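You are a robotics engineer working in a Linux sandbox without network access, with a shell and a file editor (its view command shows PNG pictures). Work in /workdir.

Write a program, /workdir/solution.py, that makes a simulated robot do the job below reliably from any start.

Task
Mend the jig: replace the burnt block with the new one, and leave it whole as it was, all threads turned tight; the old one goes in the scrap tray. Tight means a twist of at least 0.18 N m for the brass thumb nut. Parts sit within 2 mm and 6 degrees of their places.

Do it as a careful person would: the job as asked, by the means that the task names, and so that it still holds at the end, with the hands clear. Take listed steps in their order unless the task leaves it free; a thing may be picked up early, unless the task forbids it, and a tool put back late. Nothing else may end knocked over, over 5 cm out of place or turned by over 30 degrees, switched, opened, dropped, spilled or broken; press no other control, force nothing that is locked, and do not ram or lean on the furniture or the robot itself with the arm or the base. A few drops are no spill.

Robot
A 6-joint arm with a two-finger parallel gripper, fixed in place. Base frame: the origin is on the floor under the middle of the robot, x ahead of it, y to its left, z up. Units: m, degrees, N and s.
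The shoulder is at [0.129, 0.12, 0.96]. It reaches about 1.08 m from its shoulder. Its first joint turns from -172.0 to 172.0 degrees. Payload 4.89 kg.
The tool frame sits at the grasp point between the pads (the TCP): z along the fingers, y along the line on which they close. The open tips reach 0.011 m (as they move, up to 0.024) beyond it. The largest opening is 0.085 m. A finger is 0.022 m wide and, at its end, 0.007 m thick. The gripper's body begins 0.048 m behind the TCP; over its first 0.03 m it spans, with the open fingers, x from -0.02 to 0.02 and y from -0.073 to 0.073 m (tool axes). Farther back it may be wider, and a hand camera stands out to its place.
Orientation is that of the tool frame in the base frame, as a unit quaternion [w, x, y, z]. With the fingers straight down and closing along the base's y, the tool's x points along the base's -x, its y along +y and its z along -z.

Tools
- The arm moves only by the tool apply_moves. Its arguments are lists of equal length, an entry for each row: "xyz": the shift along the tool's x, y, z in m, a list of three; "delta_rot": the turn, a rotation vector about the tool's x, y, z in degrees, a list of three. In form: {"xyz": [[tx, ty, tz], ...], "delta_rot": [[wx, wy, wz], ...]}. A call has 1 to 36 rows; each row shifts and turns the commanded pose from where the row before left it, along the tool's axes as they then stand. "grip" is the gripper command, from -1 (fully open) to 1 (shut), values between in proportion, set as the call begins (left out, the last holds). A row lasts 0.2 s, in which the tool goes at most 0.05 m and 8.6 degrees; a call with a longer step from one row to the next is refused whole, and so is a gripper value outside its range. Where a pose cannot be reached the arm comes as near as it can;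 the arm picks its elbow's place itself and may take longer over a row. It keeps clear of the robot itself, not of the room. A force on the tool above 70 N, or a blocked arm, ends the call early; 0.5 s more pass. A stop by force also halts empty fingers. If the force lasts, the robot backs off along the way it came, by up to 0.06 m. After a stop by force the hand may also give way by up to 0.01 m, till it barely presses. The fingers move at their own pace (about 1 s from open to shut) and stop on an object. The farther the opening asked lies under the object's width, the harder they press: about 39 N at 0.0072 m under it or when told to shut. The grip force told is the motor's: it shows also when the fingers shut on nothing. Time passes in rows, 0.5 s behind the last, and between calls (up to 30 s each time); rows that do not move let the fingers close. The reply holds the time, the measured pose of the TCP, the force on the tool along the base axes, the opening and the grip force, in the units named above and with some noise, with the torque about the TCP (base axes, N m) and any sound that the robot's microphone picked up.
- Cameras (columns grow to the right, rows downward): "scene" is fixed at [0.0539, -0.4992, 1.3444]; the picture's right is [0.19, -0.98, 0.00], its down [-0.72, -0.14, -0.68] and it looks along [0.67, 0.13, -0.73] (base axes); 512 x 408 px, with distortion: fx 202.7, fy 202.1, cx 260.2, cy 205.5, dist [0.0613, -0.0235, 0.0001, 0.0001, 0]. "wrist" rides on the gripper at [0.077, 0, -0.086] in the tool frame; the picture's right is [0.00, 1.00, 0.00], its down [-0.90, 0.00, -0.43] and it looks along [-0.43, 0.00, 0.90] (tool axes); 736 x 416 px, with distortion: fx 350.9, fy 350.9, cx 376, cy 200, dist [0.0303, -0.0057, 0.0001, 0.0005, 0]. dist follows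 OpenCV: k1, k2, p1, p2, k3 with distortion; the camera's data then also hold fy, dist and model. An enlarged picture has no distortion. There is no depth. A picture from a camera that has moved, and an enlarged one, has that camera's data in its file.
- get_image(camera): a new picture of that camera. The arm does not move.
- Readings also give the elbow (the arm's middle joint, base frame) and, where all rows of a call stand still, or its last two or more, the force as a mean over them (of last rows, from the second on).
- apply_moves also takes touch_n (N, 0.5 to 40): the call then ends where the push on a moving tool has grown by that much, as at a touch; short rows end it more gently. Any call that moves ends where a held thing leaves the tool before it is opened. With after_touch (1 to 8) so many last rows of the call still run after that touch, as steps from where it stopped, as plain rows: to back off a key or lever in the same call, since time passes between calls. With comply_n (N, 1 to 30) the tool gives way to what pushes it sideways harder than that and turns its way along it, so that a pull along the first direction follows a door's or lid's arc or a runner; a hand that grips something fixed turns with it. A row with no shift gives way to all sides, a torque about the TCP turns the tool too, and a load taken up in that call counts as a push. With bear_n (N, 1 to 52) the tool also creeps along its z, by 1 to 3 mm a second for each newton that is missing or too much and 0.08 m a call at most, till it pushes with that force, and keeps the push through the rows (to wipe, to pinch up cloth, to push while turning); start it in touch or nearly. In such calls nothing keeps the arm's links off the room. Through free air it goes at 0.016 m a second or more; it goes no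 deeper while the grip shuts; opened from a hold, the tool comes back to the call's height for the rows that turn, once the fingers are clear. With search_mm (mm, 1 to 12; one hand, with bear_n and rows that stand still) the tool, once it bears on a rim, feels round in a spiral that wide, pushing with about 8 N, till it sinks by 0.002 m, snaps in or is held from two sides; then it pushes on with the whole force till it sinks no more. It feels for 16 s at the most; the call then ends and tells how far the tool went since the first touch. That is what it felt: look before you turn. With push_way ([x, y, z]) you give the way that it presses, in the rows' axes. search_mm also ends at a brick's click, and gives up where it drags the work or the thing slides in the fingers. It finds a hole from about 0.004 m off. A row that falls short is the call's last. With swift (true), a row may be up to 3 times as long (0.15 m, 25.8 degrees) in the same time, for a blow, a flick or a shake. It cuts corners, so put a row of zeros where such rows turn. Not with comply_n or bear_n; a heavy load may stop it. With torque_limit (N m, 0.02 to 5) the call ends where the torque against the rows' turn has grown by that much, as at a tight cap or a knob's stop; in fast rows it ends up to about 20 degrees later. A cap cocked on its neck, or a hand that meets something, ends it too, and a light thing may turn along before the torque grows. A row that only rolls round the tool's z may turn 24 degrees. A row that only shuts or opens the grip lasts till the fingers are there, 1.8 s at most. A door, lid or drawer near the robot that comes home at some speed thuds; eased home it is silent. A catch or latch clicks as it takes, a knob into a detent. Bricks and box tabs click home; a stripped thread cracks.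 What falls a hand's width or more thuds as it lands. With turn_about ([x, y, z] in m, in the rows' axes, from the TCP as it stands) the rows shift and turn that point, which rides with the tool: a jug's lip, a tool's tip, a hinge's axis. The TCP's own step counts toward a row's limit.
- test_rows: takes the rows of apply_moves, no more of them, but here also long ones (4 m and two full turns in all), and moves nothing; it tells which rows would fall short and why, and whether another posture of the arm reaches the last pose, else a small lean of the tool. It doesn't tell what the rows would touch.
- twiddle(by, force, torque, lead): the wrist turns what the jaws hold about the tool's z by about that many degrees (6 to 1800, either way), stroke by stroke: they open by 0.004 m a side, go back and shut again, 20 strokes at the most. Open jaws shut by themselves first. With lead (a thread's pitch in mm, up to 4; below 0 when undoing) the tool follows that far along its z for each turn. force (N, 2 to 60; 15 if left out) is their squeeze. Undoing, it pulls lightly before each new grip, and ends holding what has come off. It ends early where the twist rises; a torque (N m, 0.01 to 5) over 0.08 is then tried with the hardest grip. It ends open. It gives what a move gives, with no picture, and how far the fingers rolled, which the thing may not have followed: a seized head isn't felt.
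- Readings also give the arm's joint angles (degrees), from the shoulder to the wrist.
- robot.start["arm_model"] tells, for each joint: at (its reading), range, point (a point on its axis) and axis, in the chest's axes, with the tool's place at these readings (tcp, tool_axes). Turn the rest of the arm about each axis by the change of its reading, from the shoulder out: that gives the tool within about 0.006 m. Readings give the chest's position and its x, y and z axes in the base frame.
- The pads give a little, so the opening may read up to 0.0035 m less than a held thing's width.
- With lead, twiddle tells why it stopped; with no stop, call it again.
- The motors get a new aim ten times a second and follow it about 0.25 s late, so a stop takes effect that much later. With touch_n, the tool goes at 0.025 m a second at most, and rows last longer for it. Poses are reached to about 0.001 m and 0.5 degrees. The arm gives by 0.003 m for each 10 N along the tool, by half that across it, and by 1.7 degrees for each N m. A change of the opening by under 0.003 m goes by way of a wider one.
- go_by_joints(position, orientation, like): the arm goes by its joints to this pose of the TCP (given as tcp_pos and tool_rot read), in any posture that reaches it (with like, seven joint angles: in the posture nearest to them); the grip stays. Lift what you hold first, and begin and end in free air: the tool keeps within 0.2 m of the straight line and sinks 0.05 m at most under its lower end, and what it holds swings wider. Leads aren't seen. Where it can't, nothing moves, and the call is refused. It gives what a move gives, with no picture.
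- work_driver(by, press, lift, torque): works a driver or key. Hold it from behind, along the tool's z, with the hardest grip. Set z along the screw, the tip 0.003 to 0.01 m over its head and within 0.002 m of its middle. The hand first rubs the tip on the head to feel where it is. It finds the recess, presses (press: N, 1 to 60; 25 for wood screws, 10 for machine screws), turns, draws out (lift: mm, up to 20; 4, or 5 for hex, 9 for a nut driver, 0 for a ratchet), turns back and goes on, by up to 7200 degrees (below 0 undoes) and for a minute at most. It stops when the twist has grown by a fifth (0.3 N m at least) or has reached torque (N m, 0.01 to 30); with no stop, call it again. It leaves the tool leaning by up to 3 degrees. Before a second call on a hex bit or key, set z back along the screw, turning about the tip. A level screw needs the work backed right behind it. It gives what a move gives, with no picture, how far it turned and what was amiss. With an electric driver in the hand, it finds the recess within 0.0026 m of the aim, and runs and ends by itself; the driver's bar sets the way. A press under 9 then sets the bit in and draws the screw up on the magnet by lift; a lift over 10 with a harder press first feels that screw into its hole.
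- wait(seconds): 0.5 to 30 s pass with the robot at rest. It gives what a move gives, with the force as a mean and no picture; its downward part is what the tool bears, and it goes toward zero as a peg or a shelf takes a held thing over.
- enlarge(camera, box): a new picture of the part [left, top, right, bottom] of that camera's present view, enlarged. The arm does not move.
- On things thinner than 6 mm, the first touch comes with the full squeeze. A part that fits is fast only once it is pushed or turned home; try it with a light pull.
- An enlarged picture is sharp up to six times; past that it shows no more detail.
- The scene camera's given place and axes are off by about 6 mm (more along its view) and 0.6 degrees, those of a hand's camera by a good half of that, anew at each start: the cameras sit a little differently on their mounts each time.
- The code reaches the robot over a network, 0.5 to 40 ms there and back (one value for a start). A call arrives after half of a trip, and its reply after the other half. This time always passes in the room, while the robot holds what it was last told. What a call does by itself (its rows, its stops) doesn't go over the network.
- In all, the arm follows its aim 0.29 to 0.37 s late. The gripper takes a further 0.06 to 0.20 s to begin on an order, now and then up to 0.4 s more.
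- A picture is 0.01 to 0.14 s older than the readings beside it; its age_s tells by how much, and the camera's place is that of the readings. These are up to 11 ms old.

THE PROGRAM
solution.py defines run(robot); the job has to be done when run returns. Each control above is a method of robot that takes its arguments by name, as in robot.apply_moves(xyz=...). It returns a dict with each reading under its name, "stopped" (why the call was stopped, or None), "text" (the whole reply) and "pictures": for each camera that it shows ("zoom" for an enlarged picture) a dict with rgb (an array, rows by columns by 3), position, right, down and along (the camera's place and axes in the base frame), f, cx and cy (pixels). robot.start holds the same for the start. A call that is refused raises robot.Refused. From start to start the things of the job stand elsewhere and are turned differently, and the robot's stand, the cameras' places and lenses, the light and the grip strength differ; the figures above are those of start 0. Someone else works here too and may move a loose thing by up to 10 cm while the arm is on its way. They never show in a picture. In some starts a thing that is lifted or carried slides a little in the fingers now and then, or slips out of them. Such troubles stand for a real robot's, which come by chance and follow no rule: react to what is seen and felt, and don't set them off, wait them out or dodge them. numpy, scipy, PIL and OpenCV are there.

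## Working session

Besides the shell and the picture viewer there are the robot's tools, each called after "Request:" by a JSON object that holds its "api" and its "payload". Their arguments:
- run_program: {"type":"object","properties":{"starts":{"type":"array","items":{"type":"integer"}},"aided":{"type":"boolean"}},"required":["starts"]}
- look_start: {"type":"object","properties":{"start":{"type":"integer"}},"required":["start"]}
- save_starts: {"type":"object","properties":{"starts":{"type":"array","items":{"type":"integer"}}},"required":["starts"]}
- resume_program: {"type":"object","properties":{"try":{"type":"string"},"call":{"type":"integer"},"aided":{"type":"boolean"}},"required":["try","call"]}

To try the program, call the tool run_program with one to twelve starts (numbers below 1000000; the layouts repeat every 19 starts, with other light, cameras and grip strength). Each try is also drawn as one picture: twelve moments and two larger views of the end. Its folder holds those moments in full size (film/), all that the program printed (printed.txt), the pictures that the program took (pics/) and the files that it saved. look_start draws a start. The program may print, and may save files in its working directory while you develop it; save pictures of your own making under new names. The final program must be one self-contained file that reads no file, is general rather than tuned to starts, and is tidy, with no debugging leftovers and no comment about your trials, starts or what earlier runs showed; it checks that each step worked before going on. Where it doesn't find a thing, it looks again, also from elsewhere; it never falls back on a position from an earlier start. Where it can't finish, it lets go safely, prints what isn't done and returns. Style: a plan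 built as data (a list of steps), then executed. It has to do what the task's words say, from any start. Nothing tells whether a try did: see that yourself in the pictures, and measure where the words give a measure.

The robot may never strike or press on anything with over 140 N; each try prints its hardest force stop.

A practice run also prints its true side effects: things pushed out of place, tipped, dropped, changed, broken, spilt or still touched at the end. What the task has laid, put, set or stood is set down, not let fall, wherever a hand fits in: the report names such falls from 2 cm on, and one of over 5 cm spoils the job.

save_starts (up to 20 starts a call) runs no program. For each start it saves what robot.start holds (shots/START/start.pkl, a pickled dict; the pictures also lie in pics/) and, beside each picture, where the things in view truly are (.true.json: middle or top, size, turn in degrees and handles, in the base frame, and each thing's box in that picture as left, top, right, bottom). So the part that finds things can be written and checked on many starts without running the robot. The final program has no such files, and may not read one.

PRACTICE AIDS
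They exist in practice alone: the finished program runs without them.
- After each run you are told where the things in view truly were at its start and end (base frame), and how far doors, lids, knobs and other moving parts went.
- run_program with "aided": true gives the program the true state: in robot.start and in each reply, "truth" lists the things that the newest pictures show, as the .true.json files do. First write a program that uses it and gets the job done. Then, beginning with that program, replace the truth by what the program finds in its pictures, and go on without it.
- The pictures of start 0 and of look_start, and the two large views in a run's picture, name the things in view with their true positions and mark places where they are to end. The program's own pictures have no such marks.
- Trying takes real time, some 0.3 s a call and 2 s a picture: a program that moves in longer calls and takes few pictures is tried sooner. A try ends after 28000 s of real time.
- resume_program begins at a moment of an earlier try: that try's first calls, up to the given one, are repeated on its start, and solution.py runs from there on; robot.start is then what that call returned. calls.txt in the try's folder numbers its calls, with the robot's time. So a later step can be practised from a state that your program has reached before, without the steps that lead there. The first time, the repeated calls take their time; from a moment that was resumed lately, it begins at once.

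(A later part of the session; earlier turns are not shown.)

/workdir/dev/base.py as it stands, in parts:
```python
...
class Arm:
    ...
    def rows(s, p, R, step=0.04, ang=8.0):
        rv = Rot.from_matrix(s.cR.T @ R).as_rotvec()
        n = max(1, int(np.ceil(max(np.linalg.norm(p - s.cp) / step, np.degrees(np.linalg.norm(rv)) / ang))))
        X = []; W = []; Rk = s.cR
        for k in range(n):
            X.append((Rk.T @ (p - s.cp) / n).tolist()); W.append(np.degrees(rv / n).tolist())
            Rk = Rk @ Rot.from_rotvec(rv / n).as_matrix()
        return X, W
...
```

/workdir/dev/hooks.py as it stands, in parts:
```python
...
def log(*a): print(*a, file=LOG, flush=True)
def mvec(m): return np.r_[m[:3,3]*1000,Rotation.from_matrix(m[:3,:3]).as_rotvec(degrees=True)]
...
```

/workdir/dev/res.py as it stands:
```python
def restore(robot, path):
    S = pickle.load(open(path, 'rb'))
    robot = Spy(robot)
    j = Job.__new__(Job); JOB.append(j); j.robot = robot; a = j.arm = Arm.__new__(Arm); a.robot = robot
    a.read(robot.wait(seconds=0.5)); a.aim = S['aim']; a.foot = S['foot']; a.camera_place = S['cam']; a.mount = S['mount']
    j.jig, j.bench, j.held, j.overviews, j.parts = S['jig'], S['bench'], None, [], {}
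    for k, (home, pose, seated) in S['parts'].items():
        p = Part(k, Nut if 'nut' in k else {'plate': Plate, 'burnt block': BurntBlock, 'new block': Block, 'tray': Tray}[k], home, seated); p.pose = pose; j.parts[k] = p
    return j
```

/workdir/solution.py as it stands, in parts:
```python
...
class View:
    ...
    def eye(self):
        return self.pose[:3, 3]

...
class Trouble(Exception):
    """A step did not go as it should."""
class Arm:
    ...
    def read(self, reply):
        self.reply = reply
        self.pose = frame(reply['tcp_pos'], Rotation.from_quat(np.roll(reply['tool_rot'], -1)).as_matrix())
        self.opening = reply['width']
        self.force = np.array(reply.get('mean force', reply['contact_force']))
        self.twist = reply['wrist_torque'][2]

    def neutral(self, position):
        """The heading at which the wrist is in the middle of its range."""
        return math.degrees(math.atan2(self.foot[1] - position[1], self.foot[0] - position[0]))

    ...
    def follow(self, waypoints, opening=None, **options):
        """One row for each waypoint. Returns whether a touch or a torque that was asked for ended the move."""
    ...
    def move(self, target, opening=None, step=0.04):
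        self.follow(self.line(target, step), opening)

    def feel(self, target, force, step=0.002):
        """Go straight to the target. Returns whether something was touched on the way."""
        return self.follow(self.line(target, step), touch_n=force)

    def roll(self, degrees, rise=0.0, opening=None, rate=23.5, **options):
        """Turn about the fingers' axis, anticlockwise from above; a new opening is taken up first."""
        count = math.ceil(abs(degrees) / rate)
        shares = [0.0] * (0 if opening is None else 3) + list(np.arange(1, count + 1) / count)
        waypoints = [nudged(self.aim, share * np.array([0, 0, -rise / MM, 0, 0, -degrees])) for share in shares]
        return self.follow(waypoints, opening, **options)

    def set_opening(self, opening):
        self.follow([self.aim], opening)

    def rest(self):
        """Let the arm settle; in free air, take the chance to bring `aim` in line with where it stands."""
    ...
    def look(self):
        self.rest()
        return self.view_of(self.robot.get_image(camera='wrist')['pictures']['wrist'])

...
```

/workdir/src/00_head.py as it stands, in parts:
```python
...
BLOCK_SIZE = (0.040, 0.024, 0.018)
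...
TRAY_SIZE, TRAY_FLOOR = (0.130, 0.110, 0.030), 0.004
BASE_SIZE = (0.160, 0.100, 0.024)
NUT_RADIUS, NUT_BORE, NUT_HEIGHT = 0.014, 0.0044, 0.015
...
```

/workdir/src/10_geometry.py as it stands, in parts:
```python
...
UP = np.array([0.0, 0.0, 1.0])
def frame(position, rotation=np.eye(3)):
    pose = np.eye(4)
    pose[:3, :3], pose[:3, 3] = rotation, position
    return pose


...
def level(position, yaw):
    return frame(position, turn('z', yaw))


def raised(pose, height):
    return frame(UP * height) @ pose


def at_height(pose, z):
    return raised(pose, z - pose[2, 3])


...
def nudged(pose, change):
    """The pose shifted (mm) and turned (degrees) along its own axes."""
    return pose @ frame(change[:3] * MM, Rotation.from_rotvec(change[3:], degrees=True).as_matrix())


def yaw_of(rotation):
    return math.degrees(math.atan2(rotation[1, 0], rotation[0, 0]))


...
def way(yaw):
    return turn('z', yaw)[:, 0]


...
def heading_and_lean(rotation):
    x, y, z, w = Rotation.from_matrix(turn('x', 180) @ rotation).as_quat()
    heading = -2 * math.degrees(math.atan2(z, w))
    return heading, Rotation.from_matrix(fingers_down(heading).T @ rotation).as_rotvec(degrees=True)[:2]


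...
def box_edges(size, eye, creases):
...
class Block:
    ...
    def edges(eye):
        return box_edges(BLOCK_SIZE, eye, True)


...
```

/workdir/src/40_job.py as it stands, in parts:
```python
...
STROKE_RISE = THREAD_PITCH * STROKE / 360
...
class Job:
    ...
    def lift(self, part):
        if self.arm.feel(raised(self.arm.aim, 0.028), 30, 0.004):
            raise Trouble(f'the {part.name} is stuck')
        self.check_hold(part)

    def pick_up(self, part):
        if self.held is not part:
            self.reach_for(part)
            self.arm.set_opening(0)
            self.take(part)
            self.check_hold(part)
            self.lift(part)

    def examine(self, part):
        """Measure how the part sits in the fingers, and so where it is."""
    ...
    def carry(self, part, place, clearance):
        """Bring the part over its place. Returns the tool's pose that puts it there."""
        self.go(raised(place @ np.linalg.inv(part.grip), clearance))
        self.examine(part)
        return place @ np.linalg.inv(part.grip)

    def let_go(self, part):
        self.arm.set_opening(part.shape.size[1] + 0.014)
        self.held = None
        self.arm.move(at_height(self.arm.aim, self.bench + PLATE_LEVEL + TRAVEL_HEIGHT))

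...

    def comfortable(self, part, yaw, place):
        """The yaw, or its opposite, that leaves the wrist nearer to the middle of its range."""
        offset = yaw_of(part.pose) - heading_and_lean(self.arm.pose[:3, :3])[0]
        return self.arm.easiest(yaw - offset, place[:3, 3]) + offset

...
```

```bash
cd /workdir; python3 - <<'E'
s=open('src/10_geometry.py').read()
s=s.replace('''        return box_edges(BLOCK_SIZE, eye, True)
''','''        rows = box_edges(BLOCK_SIZE, eye, True)
        return rows[rows[:, 2] > POCKET_HEIGHT - BLOCK_SIZE[2] / 2] if eye[2] > np.hypot(*eye[:2]) else rows
''')
open('src/10_geometry.py','w').write(s)
s=open('src/00_head.py').read()
s=s.replace("BASE_SIZE = (0.160, 0.100, 0.024)","BASE_SIZE, POCKET_HEIGHT = (0.160, 0.100, 0.024), 0.007")
open('src/00_head.py','w').write(s)
s=open('src/40_job.py').read()
s=s.replace('''    def comfortable(''','''    def insert(self, part, place, lead, force, slack):
        """Lower the part over the last `lead` to its place; wherever it catches, look and set it right sideways."""
        self.carry(part, place, lead + 0.004)
        for attempt in range(12):
            dither = 0.0003 * (attempt // 3) * way(137 * attempt)
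            correction = frame(dither) @ place @ np.linalg.inv(part.pose)
            above = at_height(correction @ self.arm.aim, self.arm.aim[2, 3] + 0.0005)
            self.arm.move(above)
            self.arm.feel(raised(above, place[2, 3] - part.pose[2, 3] - 0.006), force * (1 + attempt / 12))
            self.examine(part)
            if part.pose[2, 3] - place[2, 3] < slack:
                return
        raise Trouble(f'the {part.name} does not go into its place')

    def comfortable(''')
open('src/40_job.py','w').write(s)
E
cat > dev/e11.py <<'E'
def run(robot):
    j = restore(robot, '/workdir/runs/011_start0/state.pkl'); a = j.arm
    def pick(p):
        for i in range(4):
            try:
                j.pick_up(p); j.carry(p, p.home, 0.03); return
            except Trouble as e: print(e); j.held = None; a.set_opening(0.06)
    def rel(part): return mvec(np.linalg.inv(part.home) @ part.pose).round(1)
    b = j.parts['new block']; pick(b); j.insert(b, b.home, 0.008, 16, 0.0013); print('block', rel(b)); j.let_go(b); a.look()
    p = j.parts['plate']; pick(p)
    for i in range(4):
        t0 = a.reply['t']; j.insert(p, p.home, 0.021, 5, 0.0015); print('plate', rel(p), a.reply['t'] - t0)
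        if i < 3: j.lift(p)
    j.let_go(p); a.look()
    n = j.parts['near nut']; pick(n)
    h = a.neutral(n.home[:3, 3]) + 120
    place = level(n.home[:3, 3] + UP * 0.008, h + yaw_of(n.pose) - heading_and_lean(a.pose[:3, :3])[0])
    for i in range(4):
        t0 = a.reply['t']; j.insert(n, place, 0.003, 5, 0.0013); print('nut', rel(n), a.reply['t'] - t0)
        if i < 3: j.lift(n)
    a.move(raised(a.aim, -0.001)); z0 = a.aim[2, 3]
    for k in range(13):
        stop = a.roll(-240, -STROKE_RISE, opening=0.018, rate=15, torque_limit=0.15)
        if stop: break
        if k < 2: print('tug', a.feel(raised(a.aim, 0.005), 4))
        a.roll(240, z0 - (k + 1) * STROKE_RISE - a.aim[2, 3], opening=0.036)
    print('stopped', k, a.pose[2, 3], a.twist); j.examine(n); print(rel(n))
    pickle.dump(dict(jig=j.jig, bench=j.bench, parts={k: (p.home, p.pose, p.seated) for k, p in j.parts.items()}, mount=j.arm.mount, aim=j.arm.aim, foot=j.arm.foot, cam=j.arm.camera_place, grip=n.grip), open('state.pkl', 'wb'))
    a.rest(); log('TIGHTEN'); out = []
    for i in range(40):
        a.follow([nudged(a.aim, np.array([0, 0, 0, 0, 0, 3.0]))] * 3); out.append((round(heading_and_lean(a.pose[:3, :3])[0]), a.twist))
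        if 'heard' in a.reply['text']: out.append('HEARD'); break
    print(out)
    a.set_opening(0.04); a.move(raised(a.aim, 0.04)); a.look()
E
cat src/[0-4]* dev/hooks.py dev/res.py dev/e11.py > solution.py
```

```text
(no output)
```

Request:
{"api": "resume_program", "payload": {"try": "runs/011_start0", "call": 143, "aided": true}}

```text
start 0: the program crashed; ended at 426 s after 137 calls; force stops 0; side effects: none; picture: runs/014_start0/film.png
truly, at the start (base frame, m): orange clamp plate middle [0.65, -0.61, 0.797], turned 180.0 degrees; new block middle [0.507, -0.483, 0.765], turned -163.0 degrees; brass thumb nut middle [0.698, -0.61, 0.81], turned -180.0 degrees; brass thumb nut middle [0.602, -0.61, 0.81], turned -180.0 degrees; scrap tray top [0.463, -0.743, 0.754], turned -177.0 degrees
truly, at the end (base frame, m): orange clamp plate middle [0.486, -0.6, 0.767], turned 158.0 degrees; new block middle [0.65, -0.61, 0.789], turned 180.0 degrees; brass thumb nut middle [0.483, -0.615, 0.758], turned 104.0 degrees; brass thumb nut middle [0.644, -0.5, 0.757], turned -13.0 degrees; burnt block middle [0.464, -0.744, 0.769], turned -176.0 degrees; scrap tray top [0.463, -0.743, 0.754], turned -177.0 degrees; scrap tray middle [0.463, -0.743, 0.765], turned -177.0 degrees; test jig leaflet middle [0.992, -0.725, 0.883], turned 179.0 degrees
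the new block has been moved
block [ 0.1  0.5 -0.3 -0.   1.1 -0.4]
stopped in row 7: the held thing left the tool; the commanded pose is now the measured one
the plate has been moved
the plate has been moved
the plate has been moved
Traceback (most recent call last):
  File "solution.py", line 912, in run
    t0 = a.reply['t']; j.insert(p, p.home, 0.021, 5, 0.0015); print('plate', rel(p), a.reply['t'] - t0)
                       ~~~~~~~~^^^^^^^^^^^^^^^^^^^^^^^^^^^^^
  File "solution.py", line 795, in insert
    self.carry(part, place, lead + 0.004)
    ~~~~~~~~~~^^^^^^^^^^^^^^^^^^^^^^^^^^^
  File "solution.py", line 776, in carry
    self.examine(part)
    ~~~~~~~~~~~~^^^^^^
  File "solution.py", line 763, in examine
    self.check_hold(part)
    ~~~~~~~~~~~~~~~^^^^^^
  File "solution.py", line 744, in check_hold
    raise Trouble(f'the {part.name} is not in the fingers')
<run_path>.Trouble: the plate is not in the fingers
```

```bash
cd /workdir; ls; ls src dev runs; cat src/00_head.py src/10_geometry.py
```

```text
dev
pics
runs
shots
solution.py
src
start0
dev:
base.py
e1.py
e10.py
e11.py
e2.py
e3.py
e4.py
e5.py
e6.py
e7.py
e8.py
e9.py
hooks.py
hooks0.py
mont.py
res.py
st.py
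t2.py
t3.py
t4.py
t5.py
t6.py
t7.py
t8.py
tv.py

runs:
002_start1
003_start13
004_start13
005_start13
006_start13
007_start13
008_start4
009_start0
009_start1
009_start10
009_start11
009_start14
009_start15
009_start17
009_start3
009_start4
009_start6
009_start7
009_start9
010_start0
010_start1
010_start10
010_start11
010_start14
010_start3
010_start4
010_start6
010_start7
010_start9
011_start0
011_start10
011_start13
011_start17
011_start4
011_start7
012_start0
013_start0
014_start0

src:
00_head.py
10_geometry.py
20_vision.py
30_arm.py
40_job.py
"""Mend the test jig: swap its burnt contact block for the new one and clamp it again.

The hand's camera measures the jig, its own mount and every part. The steps are listed in PLAN at the end;
each one checks its result, and is begun again from what is then seen if it meets with trouble.
Lengths are in metres and angles in degrees. Poses are 4 x 4 matrices in the base frame.
"""
import itertools
import math

import cv2
import numpy as np
from scipy.optimize import least_squares
from scipy.spatial.transform import Rotation

MM = 0.001

# The things' sizes.
PLATE_SIZE = (0.136, 0.052, 0.010)
PLATE_WINDOW = (0.030, 0.012)
BLOCK_SIZE = (0.040, 0.024, 0.018)
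PINS_SIZE = (0.024, 0.003, 0.0115)
TRAY_SIZE, TRAY_FLOOR = (0.130, 0.110, 0.030), 0.004
BASE_SIZE, POCKET_HEIGHT = (0.160, 0.100, 0.024), 0.007
NUT_RADIUS, NUT_BORE, NUT_HEIGHT = 0.014, 0.0044, 0.015
KNURL_RADIUS, KNURL_HEIGHT = 0.0136, 0.0105
STUD_OFFSET, STUD_TOP, THREAD_PITCH = 0.048, 0.016, 0.00125  # the stud's top is taken from the plate's middle
PLATE_LEVEL = BASE_SIZE[2] + BLOCK_SIZE[2] + PLATE_SIZE[2] / 2  # the clamped plate's middle over the bench
USUAL_BENCH_HEIGHT = 0.75  # a first guess, until the jig is measured

# The robot.
FULL_OPENING = 0.085
TIP_OPENINGS = (0.028, 0.036, 0.052, 0.060, 0.085)
TIP_REACHES = (0.0237, 0.0232, 0.0203, 0.0188, 0.0109)
MOST_ROWS = 36

# Colours as (hue range, least saturation). Each thing has a wide range first, then narrower ones.
ORANGE = (((10, 45), 0.35), ((10, 31), 0.55))
CREAM = (((28, 110), 0.08), ((32, 80), 0.2))
BRASS = (((27, 140), 0.08), ((33, 140), 0.5), ((35, 75), 0.25))
BROWN = (((6, 60), 0.12), ((10, 45), 0.3))
RED = (((-25, 11), 0.3),)
WARM = ((12, 75), 0.45)
TURQUOISE = ((150, 200), 0.3)


# ---------------------------------------------------------------- geometry

UP = np.array([0.0, 0.0, 1.0])


def frame(position, rotation=np.eye(3)):
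    pose = np.eye(4)
    pose[:3, :3], pose[:3, 3] = rotation, position
    return pose


def turn(axis, degrees):
    return Rotation.from_euler(axis, degrees, degrees=True).as_matrix()


def level(position, yaw):
    return frame(position, turn('z', yaw))


def raised(pose, height):
    return frame(UP * height) @ pose


def at_height(pose, z):
    return raised(pose, z - pose[2, 3])


def carry_points(pose, points):
    return np.asarray(points, float) @ pose[:3, :3].T + pose[:3, 3]


def nudged(pose, change):
    """The pose shifted (mm) and turned (degrees) along its own axes."""
    return pose @ frame(change[:3] * MM, Rotation.from_rotvec(change[3:], degrees=True).as_matrix())


def yaw_of(rotation):
    return math.degrees(math.atan2(rotation[1, 0], rotation[0, 0]))


def tilt_of(pose):
    """Degrees between the pose's z and the vertical, whichever end is up."""
    return math.degrees(math.acos(min(1.0, abs(pose[2, 2]))))


def nearest_angle(angle, to, period=360.0):
    return to + (angle - to + period / 2) % period - period / 2


def way(yaw):
    return turn('z', yaw)[:, 0]


def fingers_down(heading, lean=(0.0, 0.0)):
    """Tool rotation with the camera's side towards the heading, leaning about the tool's x and y.

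    A lean below 0 about y lowers the camera."""
    return turn('z', heading) @ turn('x', 180) @ Rotation.from_rotvec([*lean, 0], degrees=True).as_matrix()


def heading_and_lean(rotation):
    x, y, z, w = Rotation.from_matrix(turn('x', 180) @ rotation).as_quat()
    heading = -2 * math.degrees(math.atan2(z, w))
    return heading, Rotation.from_matrix(fingers_down(heading).T @ rotation).as_rotvec(degrees=True)[:2]


def tip_reach(opening):
    """How far the finger tips lie beyond the TCP."""
    return float(np.interp(opening, TIP_OPENINGS, TIP_REACHES))


def apart(a, b):
    """The level distance between two poses."""
    return float(np.linalg.norm(a[:2, 3] - b[:2, 3]))


def turned_apart(a, b):
    return math.degrees(Rotation.from_matrix(a[:3, :3].T @ b[:3, :3]).magnitude())


# ---------------------------------------------------------------- shapes
# A shape has corners, whose hull is its outline, and edges(eye): rows of a point on a visible edge,
# the edge's direction and the direction from there into a visible face of the part.

def box_corners(size, centre=(0, 0, 0)):
    return np.array(list(itertools.product((-0.5, 0.5), repeat=3))) * size + centre


def circle(radius, z, x=0.0, count=36):
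    angle = np.arange(count) * 2 * np.pi / count
    radial = np.c_[np.cos(angle), np.sin(angle), np.zeros(count)]
    return radial * radius + (x, 0, z), np.cross(UP, radial), radial


def line_edge(start, end, inward, spacing=0.002):
    start, end = np.array(start, float), np.array(end, float)
    length = np.linalg.norm(end - start)
    share = np.linspace(0.0015, length - 0.0015, max(3, int(length / spacing))) / length
    return np.hstack([start + share[:, None] * (end - start),
                      np.tile(np.r_[(end - start) / length, inward], (len(share), 1))])


def box_edges(size, eye, creases):
    half, axes, rows = np.array(size) / 2, np.eye(3), []
    for a, b in itertools.combinations(range(3), 2):
        run = axes[3 - a - b] * half
        for sa, sb in itertools.product((-1, 1), repeat=2):
            seen_a, seen_b = sa * eye[a] > half[a], sb * eye[b] > half[b]
            if seen_a != seen_b or (seen_a and creases):
                middle = (sa * axes[a] + sb * axes[b]) * half
                rows.append(line_edge(middle - run, middle + run, -sb * axes[b] if seen_a else -sa * axes[a]))
    return np.vstack(rows)


def rectangle_edges(length, width, z, inward):
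    """The rim of a level rectangle; the part's face lies inside it (1) or around it (-1)."""
    x, y = length / 2, width / 2
    return np.vstack([line_edge((-x, s * y, z), (x, s * y, z), (0, -s * inward, 0)) for s in (-1, 1)] +
                     [line_edge((s * x, -y, z), (s * x, y, z), (-s * inward, 0, 0)) for s in (-1, 1)])


class Plate:
    size, colours = PLATE_SIZE, ORANGE
    rests = ((0, 0),)
    grip_height = 0.017
    corners = box_corners(PLATE_SIZE)

    @staticmethod
    def edges(eye):
        top = math.copysign(PLATE_SIZE[2] / 2, eye[2])
        return np.vstack([box_edges(PLATE_SIZE, eye, False), rectangle_edges(*PLATE_WINDOW, top, -1)])


class ClampedPlate(Plate):
    corners = np.vstack([Plate.corners] + [circle(NUT_RADIUS, PLATE_SIZE[2] / 2 + NUT_HEIGHT, side * STUD_OFFSET)[0]
                                           for side in (-1, 1)])

    @staticmethod
    def edges(eye):
        rows = Plate.edges(eye)
        for side, height in itertools.product((-1, 1), np.linspace(0, NUT_HEIGHT, 5) + PLATE_SIZE[2] / 2):
            share = (height - rows[:, 2:3]) / (eye[2] - rows[:, 2:3])
            crossing = rows[:, :2] + share * (eye[:2] - rows[:, :2])
            rows = rows[np.linalg.norm(crossing - (side * STUD_OFFSET, 0), axis=1) > NUT_RADIUS + 0.002]
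        return rows


class Block:
    size, colours = BLOCK_SIZE, CREAM
    rests = ((0, 0), (90, 0), (0, 90), (136, 0))
    grip_height = 0.024
    corners = np.vstack([box_corners(BLOCK_SIZE), box_corners(PINS_SIZE, (0, 0, (BLOCK_SIZE[2] + PINS_SIZE[2]) / 2))])

    @staticmethod
    def edges(eye):
        rows = box_edges(BLOCK_SIZE, eye, True)
        return rows[rows[:, 2] > POCKET_HEIGHT - BLOCK_SIZE[2] / 2] if eye[2] > np.hypot(*eye[:2]) else rows


class BurntBlock(Block):
    colours = BROWN


class Nut:
    size, colours = (2 * NUT_RADIUS, 2 * NUT_RADIUS, NUT_HEIGHT), BRASS
    rests = ((0, 0), (30, 0), (90, 0))
    grip_height = 0.018
    corners = np.vstack([circle(NUT_RADIUS, NUT_HEIGHT / 2 - depth)[0] for depth in (0, KNURL_HEIGHT)] +
                        [circle(0.008, -NUT_HEIGHT / 2)[0]])

    @staticmethod
    def edges(eye):
        faces = (NUT_HEIGHT / 2, NUT_HEIGHT / 2 - KNURL_HEIGHT)
        near, far = faces if eye[2] > np.mean(faces) else faces[::-1]
        points, along, radial = circle(KNURL_RADIUS, near, count=75)
        facing = radial @ eye > KNURL_RADIUS
        bore = np.hstack(circle(NUT_BORE, math.copysign(NUT_HEIGHT / 2, near - far), count=36))
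        return np.vstack([np.hstack([points, along, -radial]), bore,
                          np.hstack([points + UP * (far - near), along, -radial])[facing]])


class Tray:
    size, colours = TRAY_SIZE, RED
    corners = np.vstack([box_corners((TRAY_SIZE[0] - a, TRAY_SIZE[1] - b, 0), (0, 0, TRAY_SIZE[2] / 2))
                         for a, b in ((0.008, 0), (0, 0.008))] + [box_corners(np.array(TRAY_SIZE) - (0.014, 0.014, 0))])
```

```bash
cd /workdir; cat src/20_vision.py
```

```text
# ---------------------------------------------------------------- pictures

class View:
    """A picture with its camera; `mount` corrects the camera's given place."""

    def __init__(self, picture, tool=None, opening=0.0, mount=np.eye(4)):
        self.rgb = np.asarray(picture['rgb'], np.float32)
        left, _, right = np.linalg.svd(np.array([picture['right'], picture['down'], picture['along']], float).T)
        self.given = frame(picture['position'], left @ right)
        self.pose = self.given @ mount
        self.focal = np.array([picture['f'], picture.get('fy', picture['f'])], float)
        self.centre = np.array([picture['cx'], picture['cy']], float) - 0.5
        self.lens = np.array(picture.get('dist', np.zeros(5)), float)
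        self.size = np.array(self.rgb.shape[1::-1])
        self.tool, self.opening = tool, opening
        self.smooth = cv2.GaussianBlur(self.rgb, (0, 0), 0.8)
        self.hue, self.saturation, self.value = cv2.split(cv2.cvtColor(self.smooth / 255, cv2.COLOR_RGB2HSV))

    @property
    def eye(self):
        return self.pose[:3, 3]

    def grain(self, pose):
        """Millimetres to a pixel at the pose."""
        return float(np.linalg.norm(pose[:3, 3] - self.eye) / self.focal[0] / MM)

    def bend(self, flat):
        k1, k2, p1, p2, k3 = self.lens
        x, y = flat[..., 0], flat[..., 1]
        r2 = np.minimum(x * x + y * y, 3.0)
        scale = 1 + r2 * (k1 + r2 * (k2 + r2 * k3))
        return np.stack([x * scale + 2 * p1 * x * y + p2 * (r2 + 2 * x * x),
                         y * scale + p1 * (r2 + 2 * y * y) + 2 * p2 * x * y], -1)

    def project(self, points, camera=None):
        camera = self.pose if camera is None else camera
        local = (np.asarray(points, float) - camera[:3, 3]) @ camera[:3, :3]
        flat = np.clip(local[..., :2] / np.maximum(local[..., 2:], 1e-4), -8, 8)
        return self.bend(flat) * self.focal + self.centre

    def on_level(self, pixels, z):
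        """Where the pixels' rays meet the height z."""
        bent = (np.asarray(pixels, float) - self.centre) / self.focal
        flat = bent.copy()
        for _ in range(6):
            flat += bent - self.bend(flat)
        rays = np.concatenate([flat, np.ones_like(flat[..., :1])], -1) @ self.pose[:3, :3].T
        return self.eye + rays * (z - self.eye[2]) / np.minimum(rays[..., 2:], -1e-3)

    @staticmethod
    def sample(image, pixels):
        pixels = np.asarray(pixels, np.float32)
        return cv2.remap(image.astype(np.float32), pixels[..., 0], pixels[..., 1], cv2.INTER_LINEAR)

    def clear(self, margin=0.003):
        """The pixels that neither the fingers nor the picture's border cover."""
        mask = np.zeros(self.rgb.shape[:2], np.uint8)
        mask[3:-3, 3:-3] = 1
        if self.tool is not None:
            inner, tip = self.opening / 2 - margin, tip_reach(self.opening) + margin
            spans = (((-0.012, 0.012), (inner, inner + 0.018), (-0.03, tip)),
                     ((-0.016, 0.016), (inner, inner + 0.03), (-0.04, tip - 0.033)),
                     ((-0.021, 0.021), (inner, 0.08), (-0.06, tip - 0.052)),
                     ((-0.021, 0.021), (0, 0.08), (-0.07, -0.046)))
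            for span, side in itertools.product(spans, (-1, 1)):
                corners = np.array(list(itertools.product(*span))) * (1, side, 1)
                pixels = self.project(carry_points(self.tool, corners))
                cv2.fillConvexPoly(mask, cv2.convexHull(np.round(pixels).astype(np.int32)), 0)
        return mask > 0

    def painted(self, colour):
        (first, last), palest = colour
        return ((self.hue - first) % 360 < last - first) & (self.saturation > palest) & (self.value > 0.06)

    def bare_bench(self, jig):
        """The pixels that have the colour of the bench round the jig."""
        ring = self.project(carry_points(jig, circle(0.12, -PLATE_LEVEL, count=90)[0]))[None]
        coloured = self.painted(TURQUOISE) & self.clear()
        hues = self.sample(self.hue, ring)[self.sample(coloured, ring) > 0.99]
        return coloured & (np.abs(self.hue - (np.median(hues) if len(hues) else np.inf)) < 9)

    def patches(self, mask, smallest=12):
        """The mask's connected patches, largest first, each as its pixels."""
        count, labels, stats, _ = cv2.connectedComponentsWithStats(mask.astype(np.uint8))
        order = sorted(range(1, count), key=lambda k: -stats[k, cv2.CC_STAT_AREA])
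        return [np.argwhere(labels == k)[:, ::-1] for k in order[:25] if stats[k, cv2.CC_STAT_AREA] >= smallest]


OUTLINE_WAYS = circle(1.0, 0.0, count=32)[0][:, :2]


def fit_outline(shape, pose, sightings, leeway):
    """Fit the shape's outline to patches, given as (view, pixels). Returns the pose and the misfit in mm.

    `leeway` is how far the pose may be off along and about its own axes (mm, degrees).
    Where a patch runs into the fingers or the border, the shape may reach beyond it."""
    leeway, bounds = np.array(leeway, float), []
    for view, pixels in sightings:
        spread = pixels @ OUTLINE_WAYS.T
        outermost = pixels[spread.argmax(0)]
        free = cv2.erode(view.clear().astype(np.uint8), np.ones((5, 5), np.uint8))
        bounds.append((view, spread.max(0), free[outermost[:, 1], outermost[:, 0]] == 0, view.grain(pose)))

    def misfits(change):
        corners, parts = carry_points(nudged(pose, change * leeway), shape.corners), []
        for view, extent, cut, scale in bounds:
            beyond = ((view.project(corners) @ OUTLINE_WAYS.T).max(0) - extent) * scale
            parts.append(np.where(cut & (beyond > 0), 0.02 * beyond, beyond))
        return np.concatenate(parts)

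    best = least_squares(lambda change: np.r_[misfits(change), change], np.zeros(6), loss='soft_l1', max_nfev=40).x
    return nudged(pose, best * leeway), float(np.mean(np.abs(misfits(best))))


def find_edges(view, shape, pose, reach):
    """Seek the shape's edges within `reach` mm. Returns model points, normals, pixels and the number sought."""
    grain = view.grain(pose)
    reach, inset = max(2.0, reach / grain), max(2.5, 0.7 / grain)
    rows = shape.edges(carry_points(np.linalg.inv(pose), view.eye))
    points = rows[:, :3]
    pixels, ahead, inside = (view.project(carry_points(pose, points + step))
                             for step in (0, 1e-4 * rows[:, 3:6], 1e-4 * rows[:, 6:]))
    along = (ahead - pixels) / (np.linalg.norm(ahead - pixels, axis=1, keepdims=True) + 1e-12)
    normal = along[:, ::-1] * (1, -1)
    normal *= np.where(np.sum(normal * (inside - pixels), axis=1, keepdims=True) > 0, -1, 1)
    steps = np.arange(-reach - 1, reach + 1.1, 0.5)
    track = pixels[:, None] + steps[:, None] * normal[:, None]
    profile = sum(view.sample(view.smooth, track + side * along[:, None]) for side in (-1, 0, 1)) / 3
    slope = np.linalg.norm(profile[:, 2:] - profile[:, :-2], axis=2)
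    track, steps = track[:, 1:-1], steps[1:-1]
    own = view.sample(view.painted(shape.colours[0]), track - inset * normal[:, None])
    peak = np.zeros_like(slope, bool)
    peak[:, 1:-1] = (slope[:, 1:-1] >= slope[:, :-2]) & (slope[:, 1:-1] > slope[:, 2:])
    score = np.sqrt(slope) * peak * (own > 0.5) * np.exp(-0.5 * (steps / reach) ** 2)
    index, best = np.arange(len(points)), np.clip(score.argmax(1), 1, len(steps) - 2)
    before, at, after = (slope[index, best + k] for k in (-1, 0, 1))
    offset = steps[best] + 0.25 * np.clip((after - before) / np.maximum(2 * at - before - after, 1e-6), -1, 1)
    visible = view.sample(view.clear(0.001), pixels[None])[0] > 0.99
    found = visible & (score[index, best] > 0) & (at > 4)
    return points[found], normal[found], (pixels + offset[:, None] * normal)[found], int(visible.sum())


def fit_edges(shape, pose, views, leeway, mount_leeway=None, reaches=(3, 2, 1, 0.7)):
    """Fit the shape's edges in the views; with `mount_leeway`, the camera's mount as well.

    Returns the pose, the share of the visible edges that agree with it, and the mount."""
    mount = np.linalg.inv(views[0].given) @ views[0].pose
    leeway = np.array(list(leeway) + list(mount_leeway or ()), float)
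    units = [max(1.0, 0.25 / view.grain(pose)) for view in views]
    change = np.zeros(len(leeway))

    def unpack(values):
        values = values * leeway
        return nudged(pose, values[:6]), nudged(mount, values[6:]) if mount_leeway else mount

    def misfits(values):
        trial, trial_mount = unpack(values)
        return np.concatenate([
            np.sum((view.project(carry_points(trial, points), view.given @ trial_mount) - pixels) * normal, 1) / unit
            for view, unit, (points, normal, pixels, _) in zip(views, units, edges)])

    for reach in reaches:
        fitted, fitted_mount = unpack(change)
        for view in views:
            view.pose = view.given @ fitted_mount
        edges = [find_edges(view, shape, fitted, reach) for view in views]
        for _ in range(3):
            weight = 0.6 / np.hypot(1, misfits(change) / (0.7 * reach))
            change = least_squares(lambda values: np.r_[misfits(values) * weight, values], change, max_nfev=4).x
    fitted, fitted_mount = unpack(change)
    return fitted, float(np.sum(np.abs(misfits(change)) < 1.2) / max(20, sum(e[3] for e in edges))), fitted_mount


def level_outline(view, pixels, z):
    """The patch laid on the height z: its level pose, with x along its longer side, its length and its width."""
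    middle, (length, width), yaw = cv2.minAreaRect(view.on_level(pixels, z)[:, :2].astype(np.float32))
    return level((*middle, z), yaw + 90 * (width > length)), max(length, width), min(length, width)


def rough_jig(view, bench):
    """The warm patch that best matches the clamped plate, with the bench all round it; or None."""
    best, best_score = None, 0.0
    for pixels in view.patches(view.painted(WARM) & view.clear()):
        pose, length, width = level_outline(view, pixels, bench + PLATE_LEVEL)
        ring = view.project(carry_points(pose, circle(0.11, -PLATE_LEVEL)[0]))
        surround = view.sample(view.painted(TURQUOISE), ring[None]).mean()
        score = surround - 0.3 - abs(math.log(length / 0.14 + 1e-9)) - 0.5 * abs(math.log(width / 0.057 + 1e-9))
        if score > best_score and np.linalg.norm(pose[:2, 3]) < 1.3:
            best, best_score = (pose, pixels), score
    return best


def patches_like(shape, view, z):
    """Patches of the shape's colours and of about its size, each with its level pose at the height z."""
    found = []
    for colour in shape.colours:
        mask = cv2.morphologyEx((view.painted(colour) & view.clear()).astype(np.uint8), cv2.MORPH_OPEN, np.ones((3, 3)))
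        for pixels in view.patches(mask, 60):
            pose, length, width = level_outline(view, pixels, z)
            if 0.6 < length / shape.size[0] < 2.0 and width > 0.5 * min(shape.size):
                found.append((pose, pixels))
    return found


def upright_fit(shape, guess, view, pixels):
    """The pose at the guess's height, standing level, that best gives the patch's outline; and the misfit."""
    return min((fit_outline(shape, guess @ level((0, 0, 0), yaw), [(view, pixels)], (20, 20, 0.5, 0.1, 0.1, 45))
                for yaw in (0, 90)), key=lambda fit: fit[1])


def tumbled_fits(shape, guess, view, pixels):
    """Poses at any height and on any side that give the patch's outline, the best first."""
    fits = [fit_outline(shape, guess @ frame((0, 0, 0), turn('z', yaw) @ turn('xy', rest)), [(view, pixels)], (20,) * 6)
            for rest in shape.rests for yaw in ((0, 90, 180, 270) if any(rest) else (0, 90))]
    return [pose for pose, misfit in sorted(fits, key=lambda fit: fit[1]) if misfit < 1.5]
```

```bash
cd /workdir; cat src/30_arm.py
```

```text
# ---------------------------------------------------------------- the arm

class Trouble(Exception):
    """A step did not go as it should."""


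class Arm:
    """Sends poses to the robot as rows, and keeps track of the pose that it has asked for (`aim`)."""

    def __init__(self, robot):
        self.robot = robot
        self.read(robot.start)
        self.aim = self.pose.copy()
        first_joint = np.array(robot.start['arm_model']['point'][0]) @ np.array(robot.start['chest axes'])
        self.foot = first_joint + robot.start['chest position']
        self.camera_place = carry_points(np.linalg.inv(self.pose), robot.start['pictures']['wrist']['position'])
        self.mount = np.eye(4)

    def read(self, reply):
        self.reply = reply
        self.pose = frame(reply['tcp_pos'], Rotation.from_quat(np.roll(reply['tool_rot'], -1)).as_matrix())
        self.opening = reply['width']
        self.force = np.array(reply.get('mean force', reply['contact_force']))
        self.twist = reply['wrist_torque'][2]

    def neutral(self, position):
        """The heading at which the wrist is in the middle of its range."""
        return math.degrees(math.atan2(self.foot[1] - position[1], self.foot[0] - position[0]))

    def easiest(self, yaw, position, period=180.0):
        return nearest_angle(yaw, self.neutral(position), period)

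    def follow(self, waypoints, opening=None, **options):
        """One row for each waypoint. Returns whether a touch or a torque that was asked for ended the move."""
        if opening is not None:
            options['grip'] = float(np.clip(1 - 2 * opening / FULL_OPENING, -1, 1))
        for first in range(0, len(waypoints), MOST_ROWS):
            shifts, turns = [], []
            for waypoint in waypoints[first:first + MOST_ROWS]:
                step = np.linalg.inv(self.aim) @ waypoint
                shifts.append(np.round(step[:3, 3], 4).tolist())
                turns.append(np.round(Rotation.from_matrix(step[:3, :3]).as_rotvec(degrees=True), 1).tolist())
                self.aim = nudged(self.aim, np.r_[np.array(shifts[-1]) / MM, turns[-1]])
            self.read(self.robot.apply_moves(xyz=shifts, delta_rot=turns, **options))
            stop = self.reply['stopped']
            if stop:
                upright = "on the row's line" in stop and apart(self.aim, self.pose) < 0.002
                self.aim = at_height(self.aim, self.pose[2, 3]) if upright else self.pose.copy()
                if 'asked' not in stop:
                    raise Trouble(stop)
                return True
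        return False

    def line(self, target, step):
        """Waypoints straight to the target; the heading changes by way of the wrist's middle."""
        ends = []
        for pose in (self.aim, target):
            heading, lean = heading_and_lean(pose[:3, :3])
            ends.append(np.r_[pose[:3, 3], self.easiest(heading, pose[:3, 3], 360.0), lean])
        ends[1][3] += nearest_angle(self.neutral(ends[1]), self.neutral(ends[0])) - self.neutral(ends[1])
        change = ends[1] - ends[0]
        count = math.ceil(max(np.linalg.norm(change[:3]) / step, np.linalg.norm(change[3:]) / 8.0, 1))
        return [frame(at[:3], fingers_down(at[3], at[4:])) for at in np.linspace(*ends, count + 1)[1:]]

    def move(self, target, opening=None, step=0.04):
        self.follow(self.line(target, step), opening)

    def feel(self, target, force, step=0.002):
        """Go straight to the target. Returns whether something was touched on the way."""
        return self.follow(self.line(target, step), touch_n=force)

    def roll(self, degrees, rise=0.0, opening=None, rate=23.5, **options):
        """Turn about the fingers' axis, anticlockwise from above; a new opening is taken up first."""
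        count = math.ceil(abs(degrees) / rate)
        shares = [0.0] * (0 if opening is None else 3) + list(np.arange(1, count + 1) / count)
        waypoints = [nudged(self.aim, share * np.array([0, 0, -rise / MM, 0, 0, -degrees])) for share in shares]
        return self.follow(waypoints, opening, **options)

    def set_opening(self, opening):
        self.follow([self.aim], opening)

    def rest(self):
        """Let the arm settle; in free air, take the chance to bring `aim` in line with where it stands."""
        self.read(self.robot.wait(seconds=0.5))
        offset = self.pose[:3, 3] - self.aim[:3, 3]
        if np.linalg.norm(offset) > 0.005 or turned_apart(self.pose, self.aim) > 3:
            self.aim = self.pose.copy()
        elif np.linalg.norm(self.force) < 1.5:
            self.aim = frame(0.25 * offset) @ self.aim

    def view_of(self, picture):
        return View({**picture, 'position': carry_points(self.pose, self.camera_place)},
                    self.pose, self.opening, self.mount)

    def look(self):
        self.rest()
        return self.view_of(self.robot.get_image(camera='wrist')['pictures']['wrist'])

    def look_closer(self, view, points):
        """The part of the present view that holds the points, enlarged."""
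        pixels = view.project(points)
        corners = np.clip([pixels.min(0) - 14, pixels.max(0) + 14], 0, view.size)
        return self.view_of(self.robot.enlarge(camera='wrist', box=corners.astype(int).ravel().tolist())['pictures']['zoom'])
```

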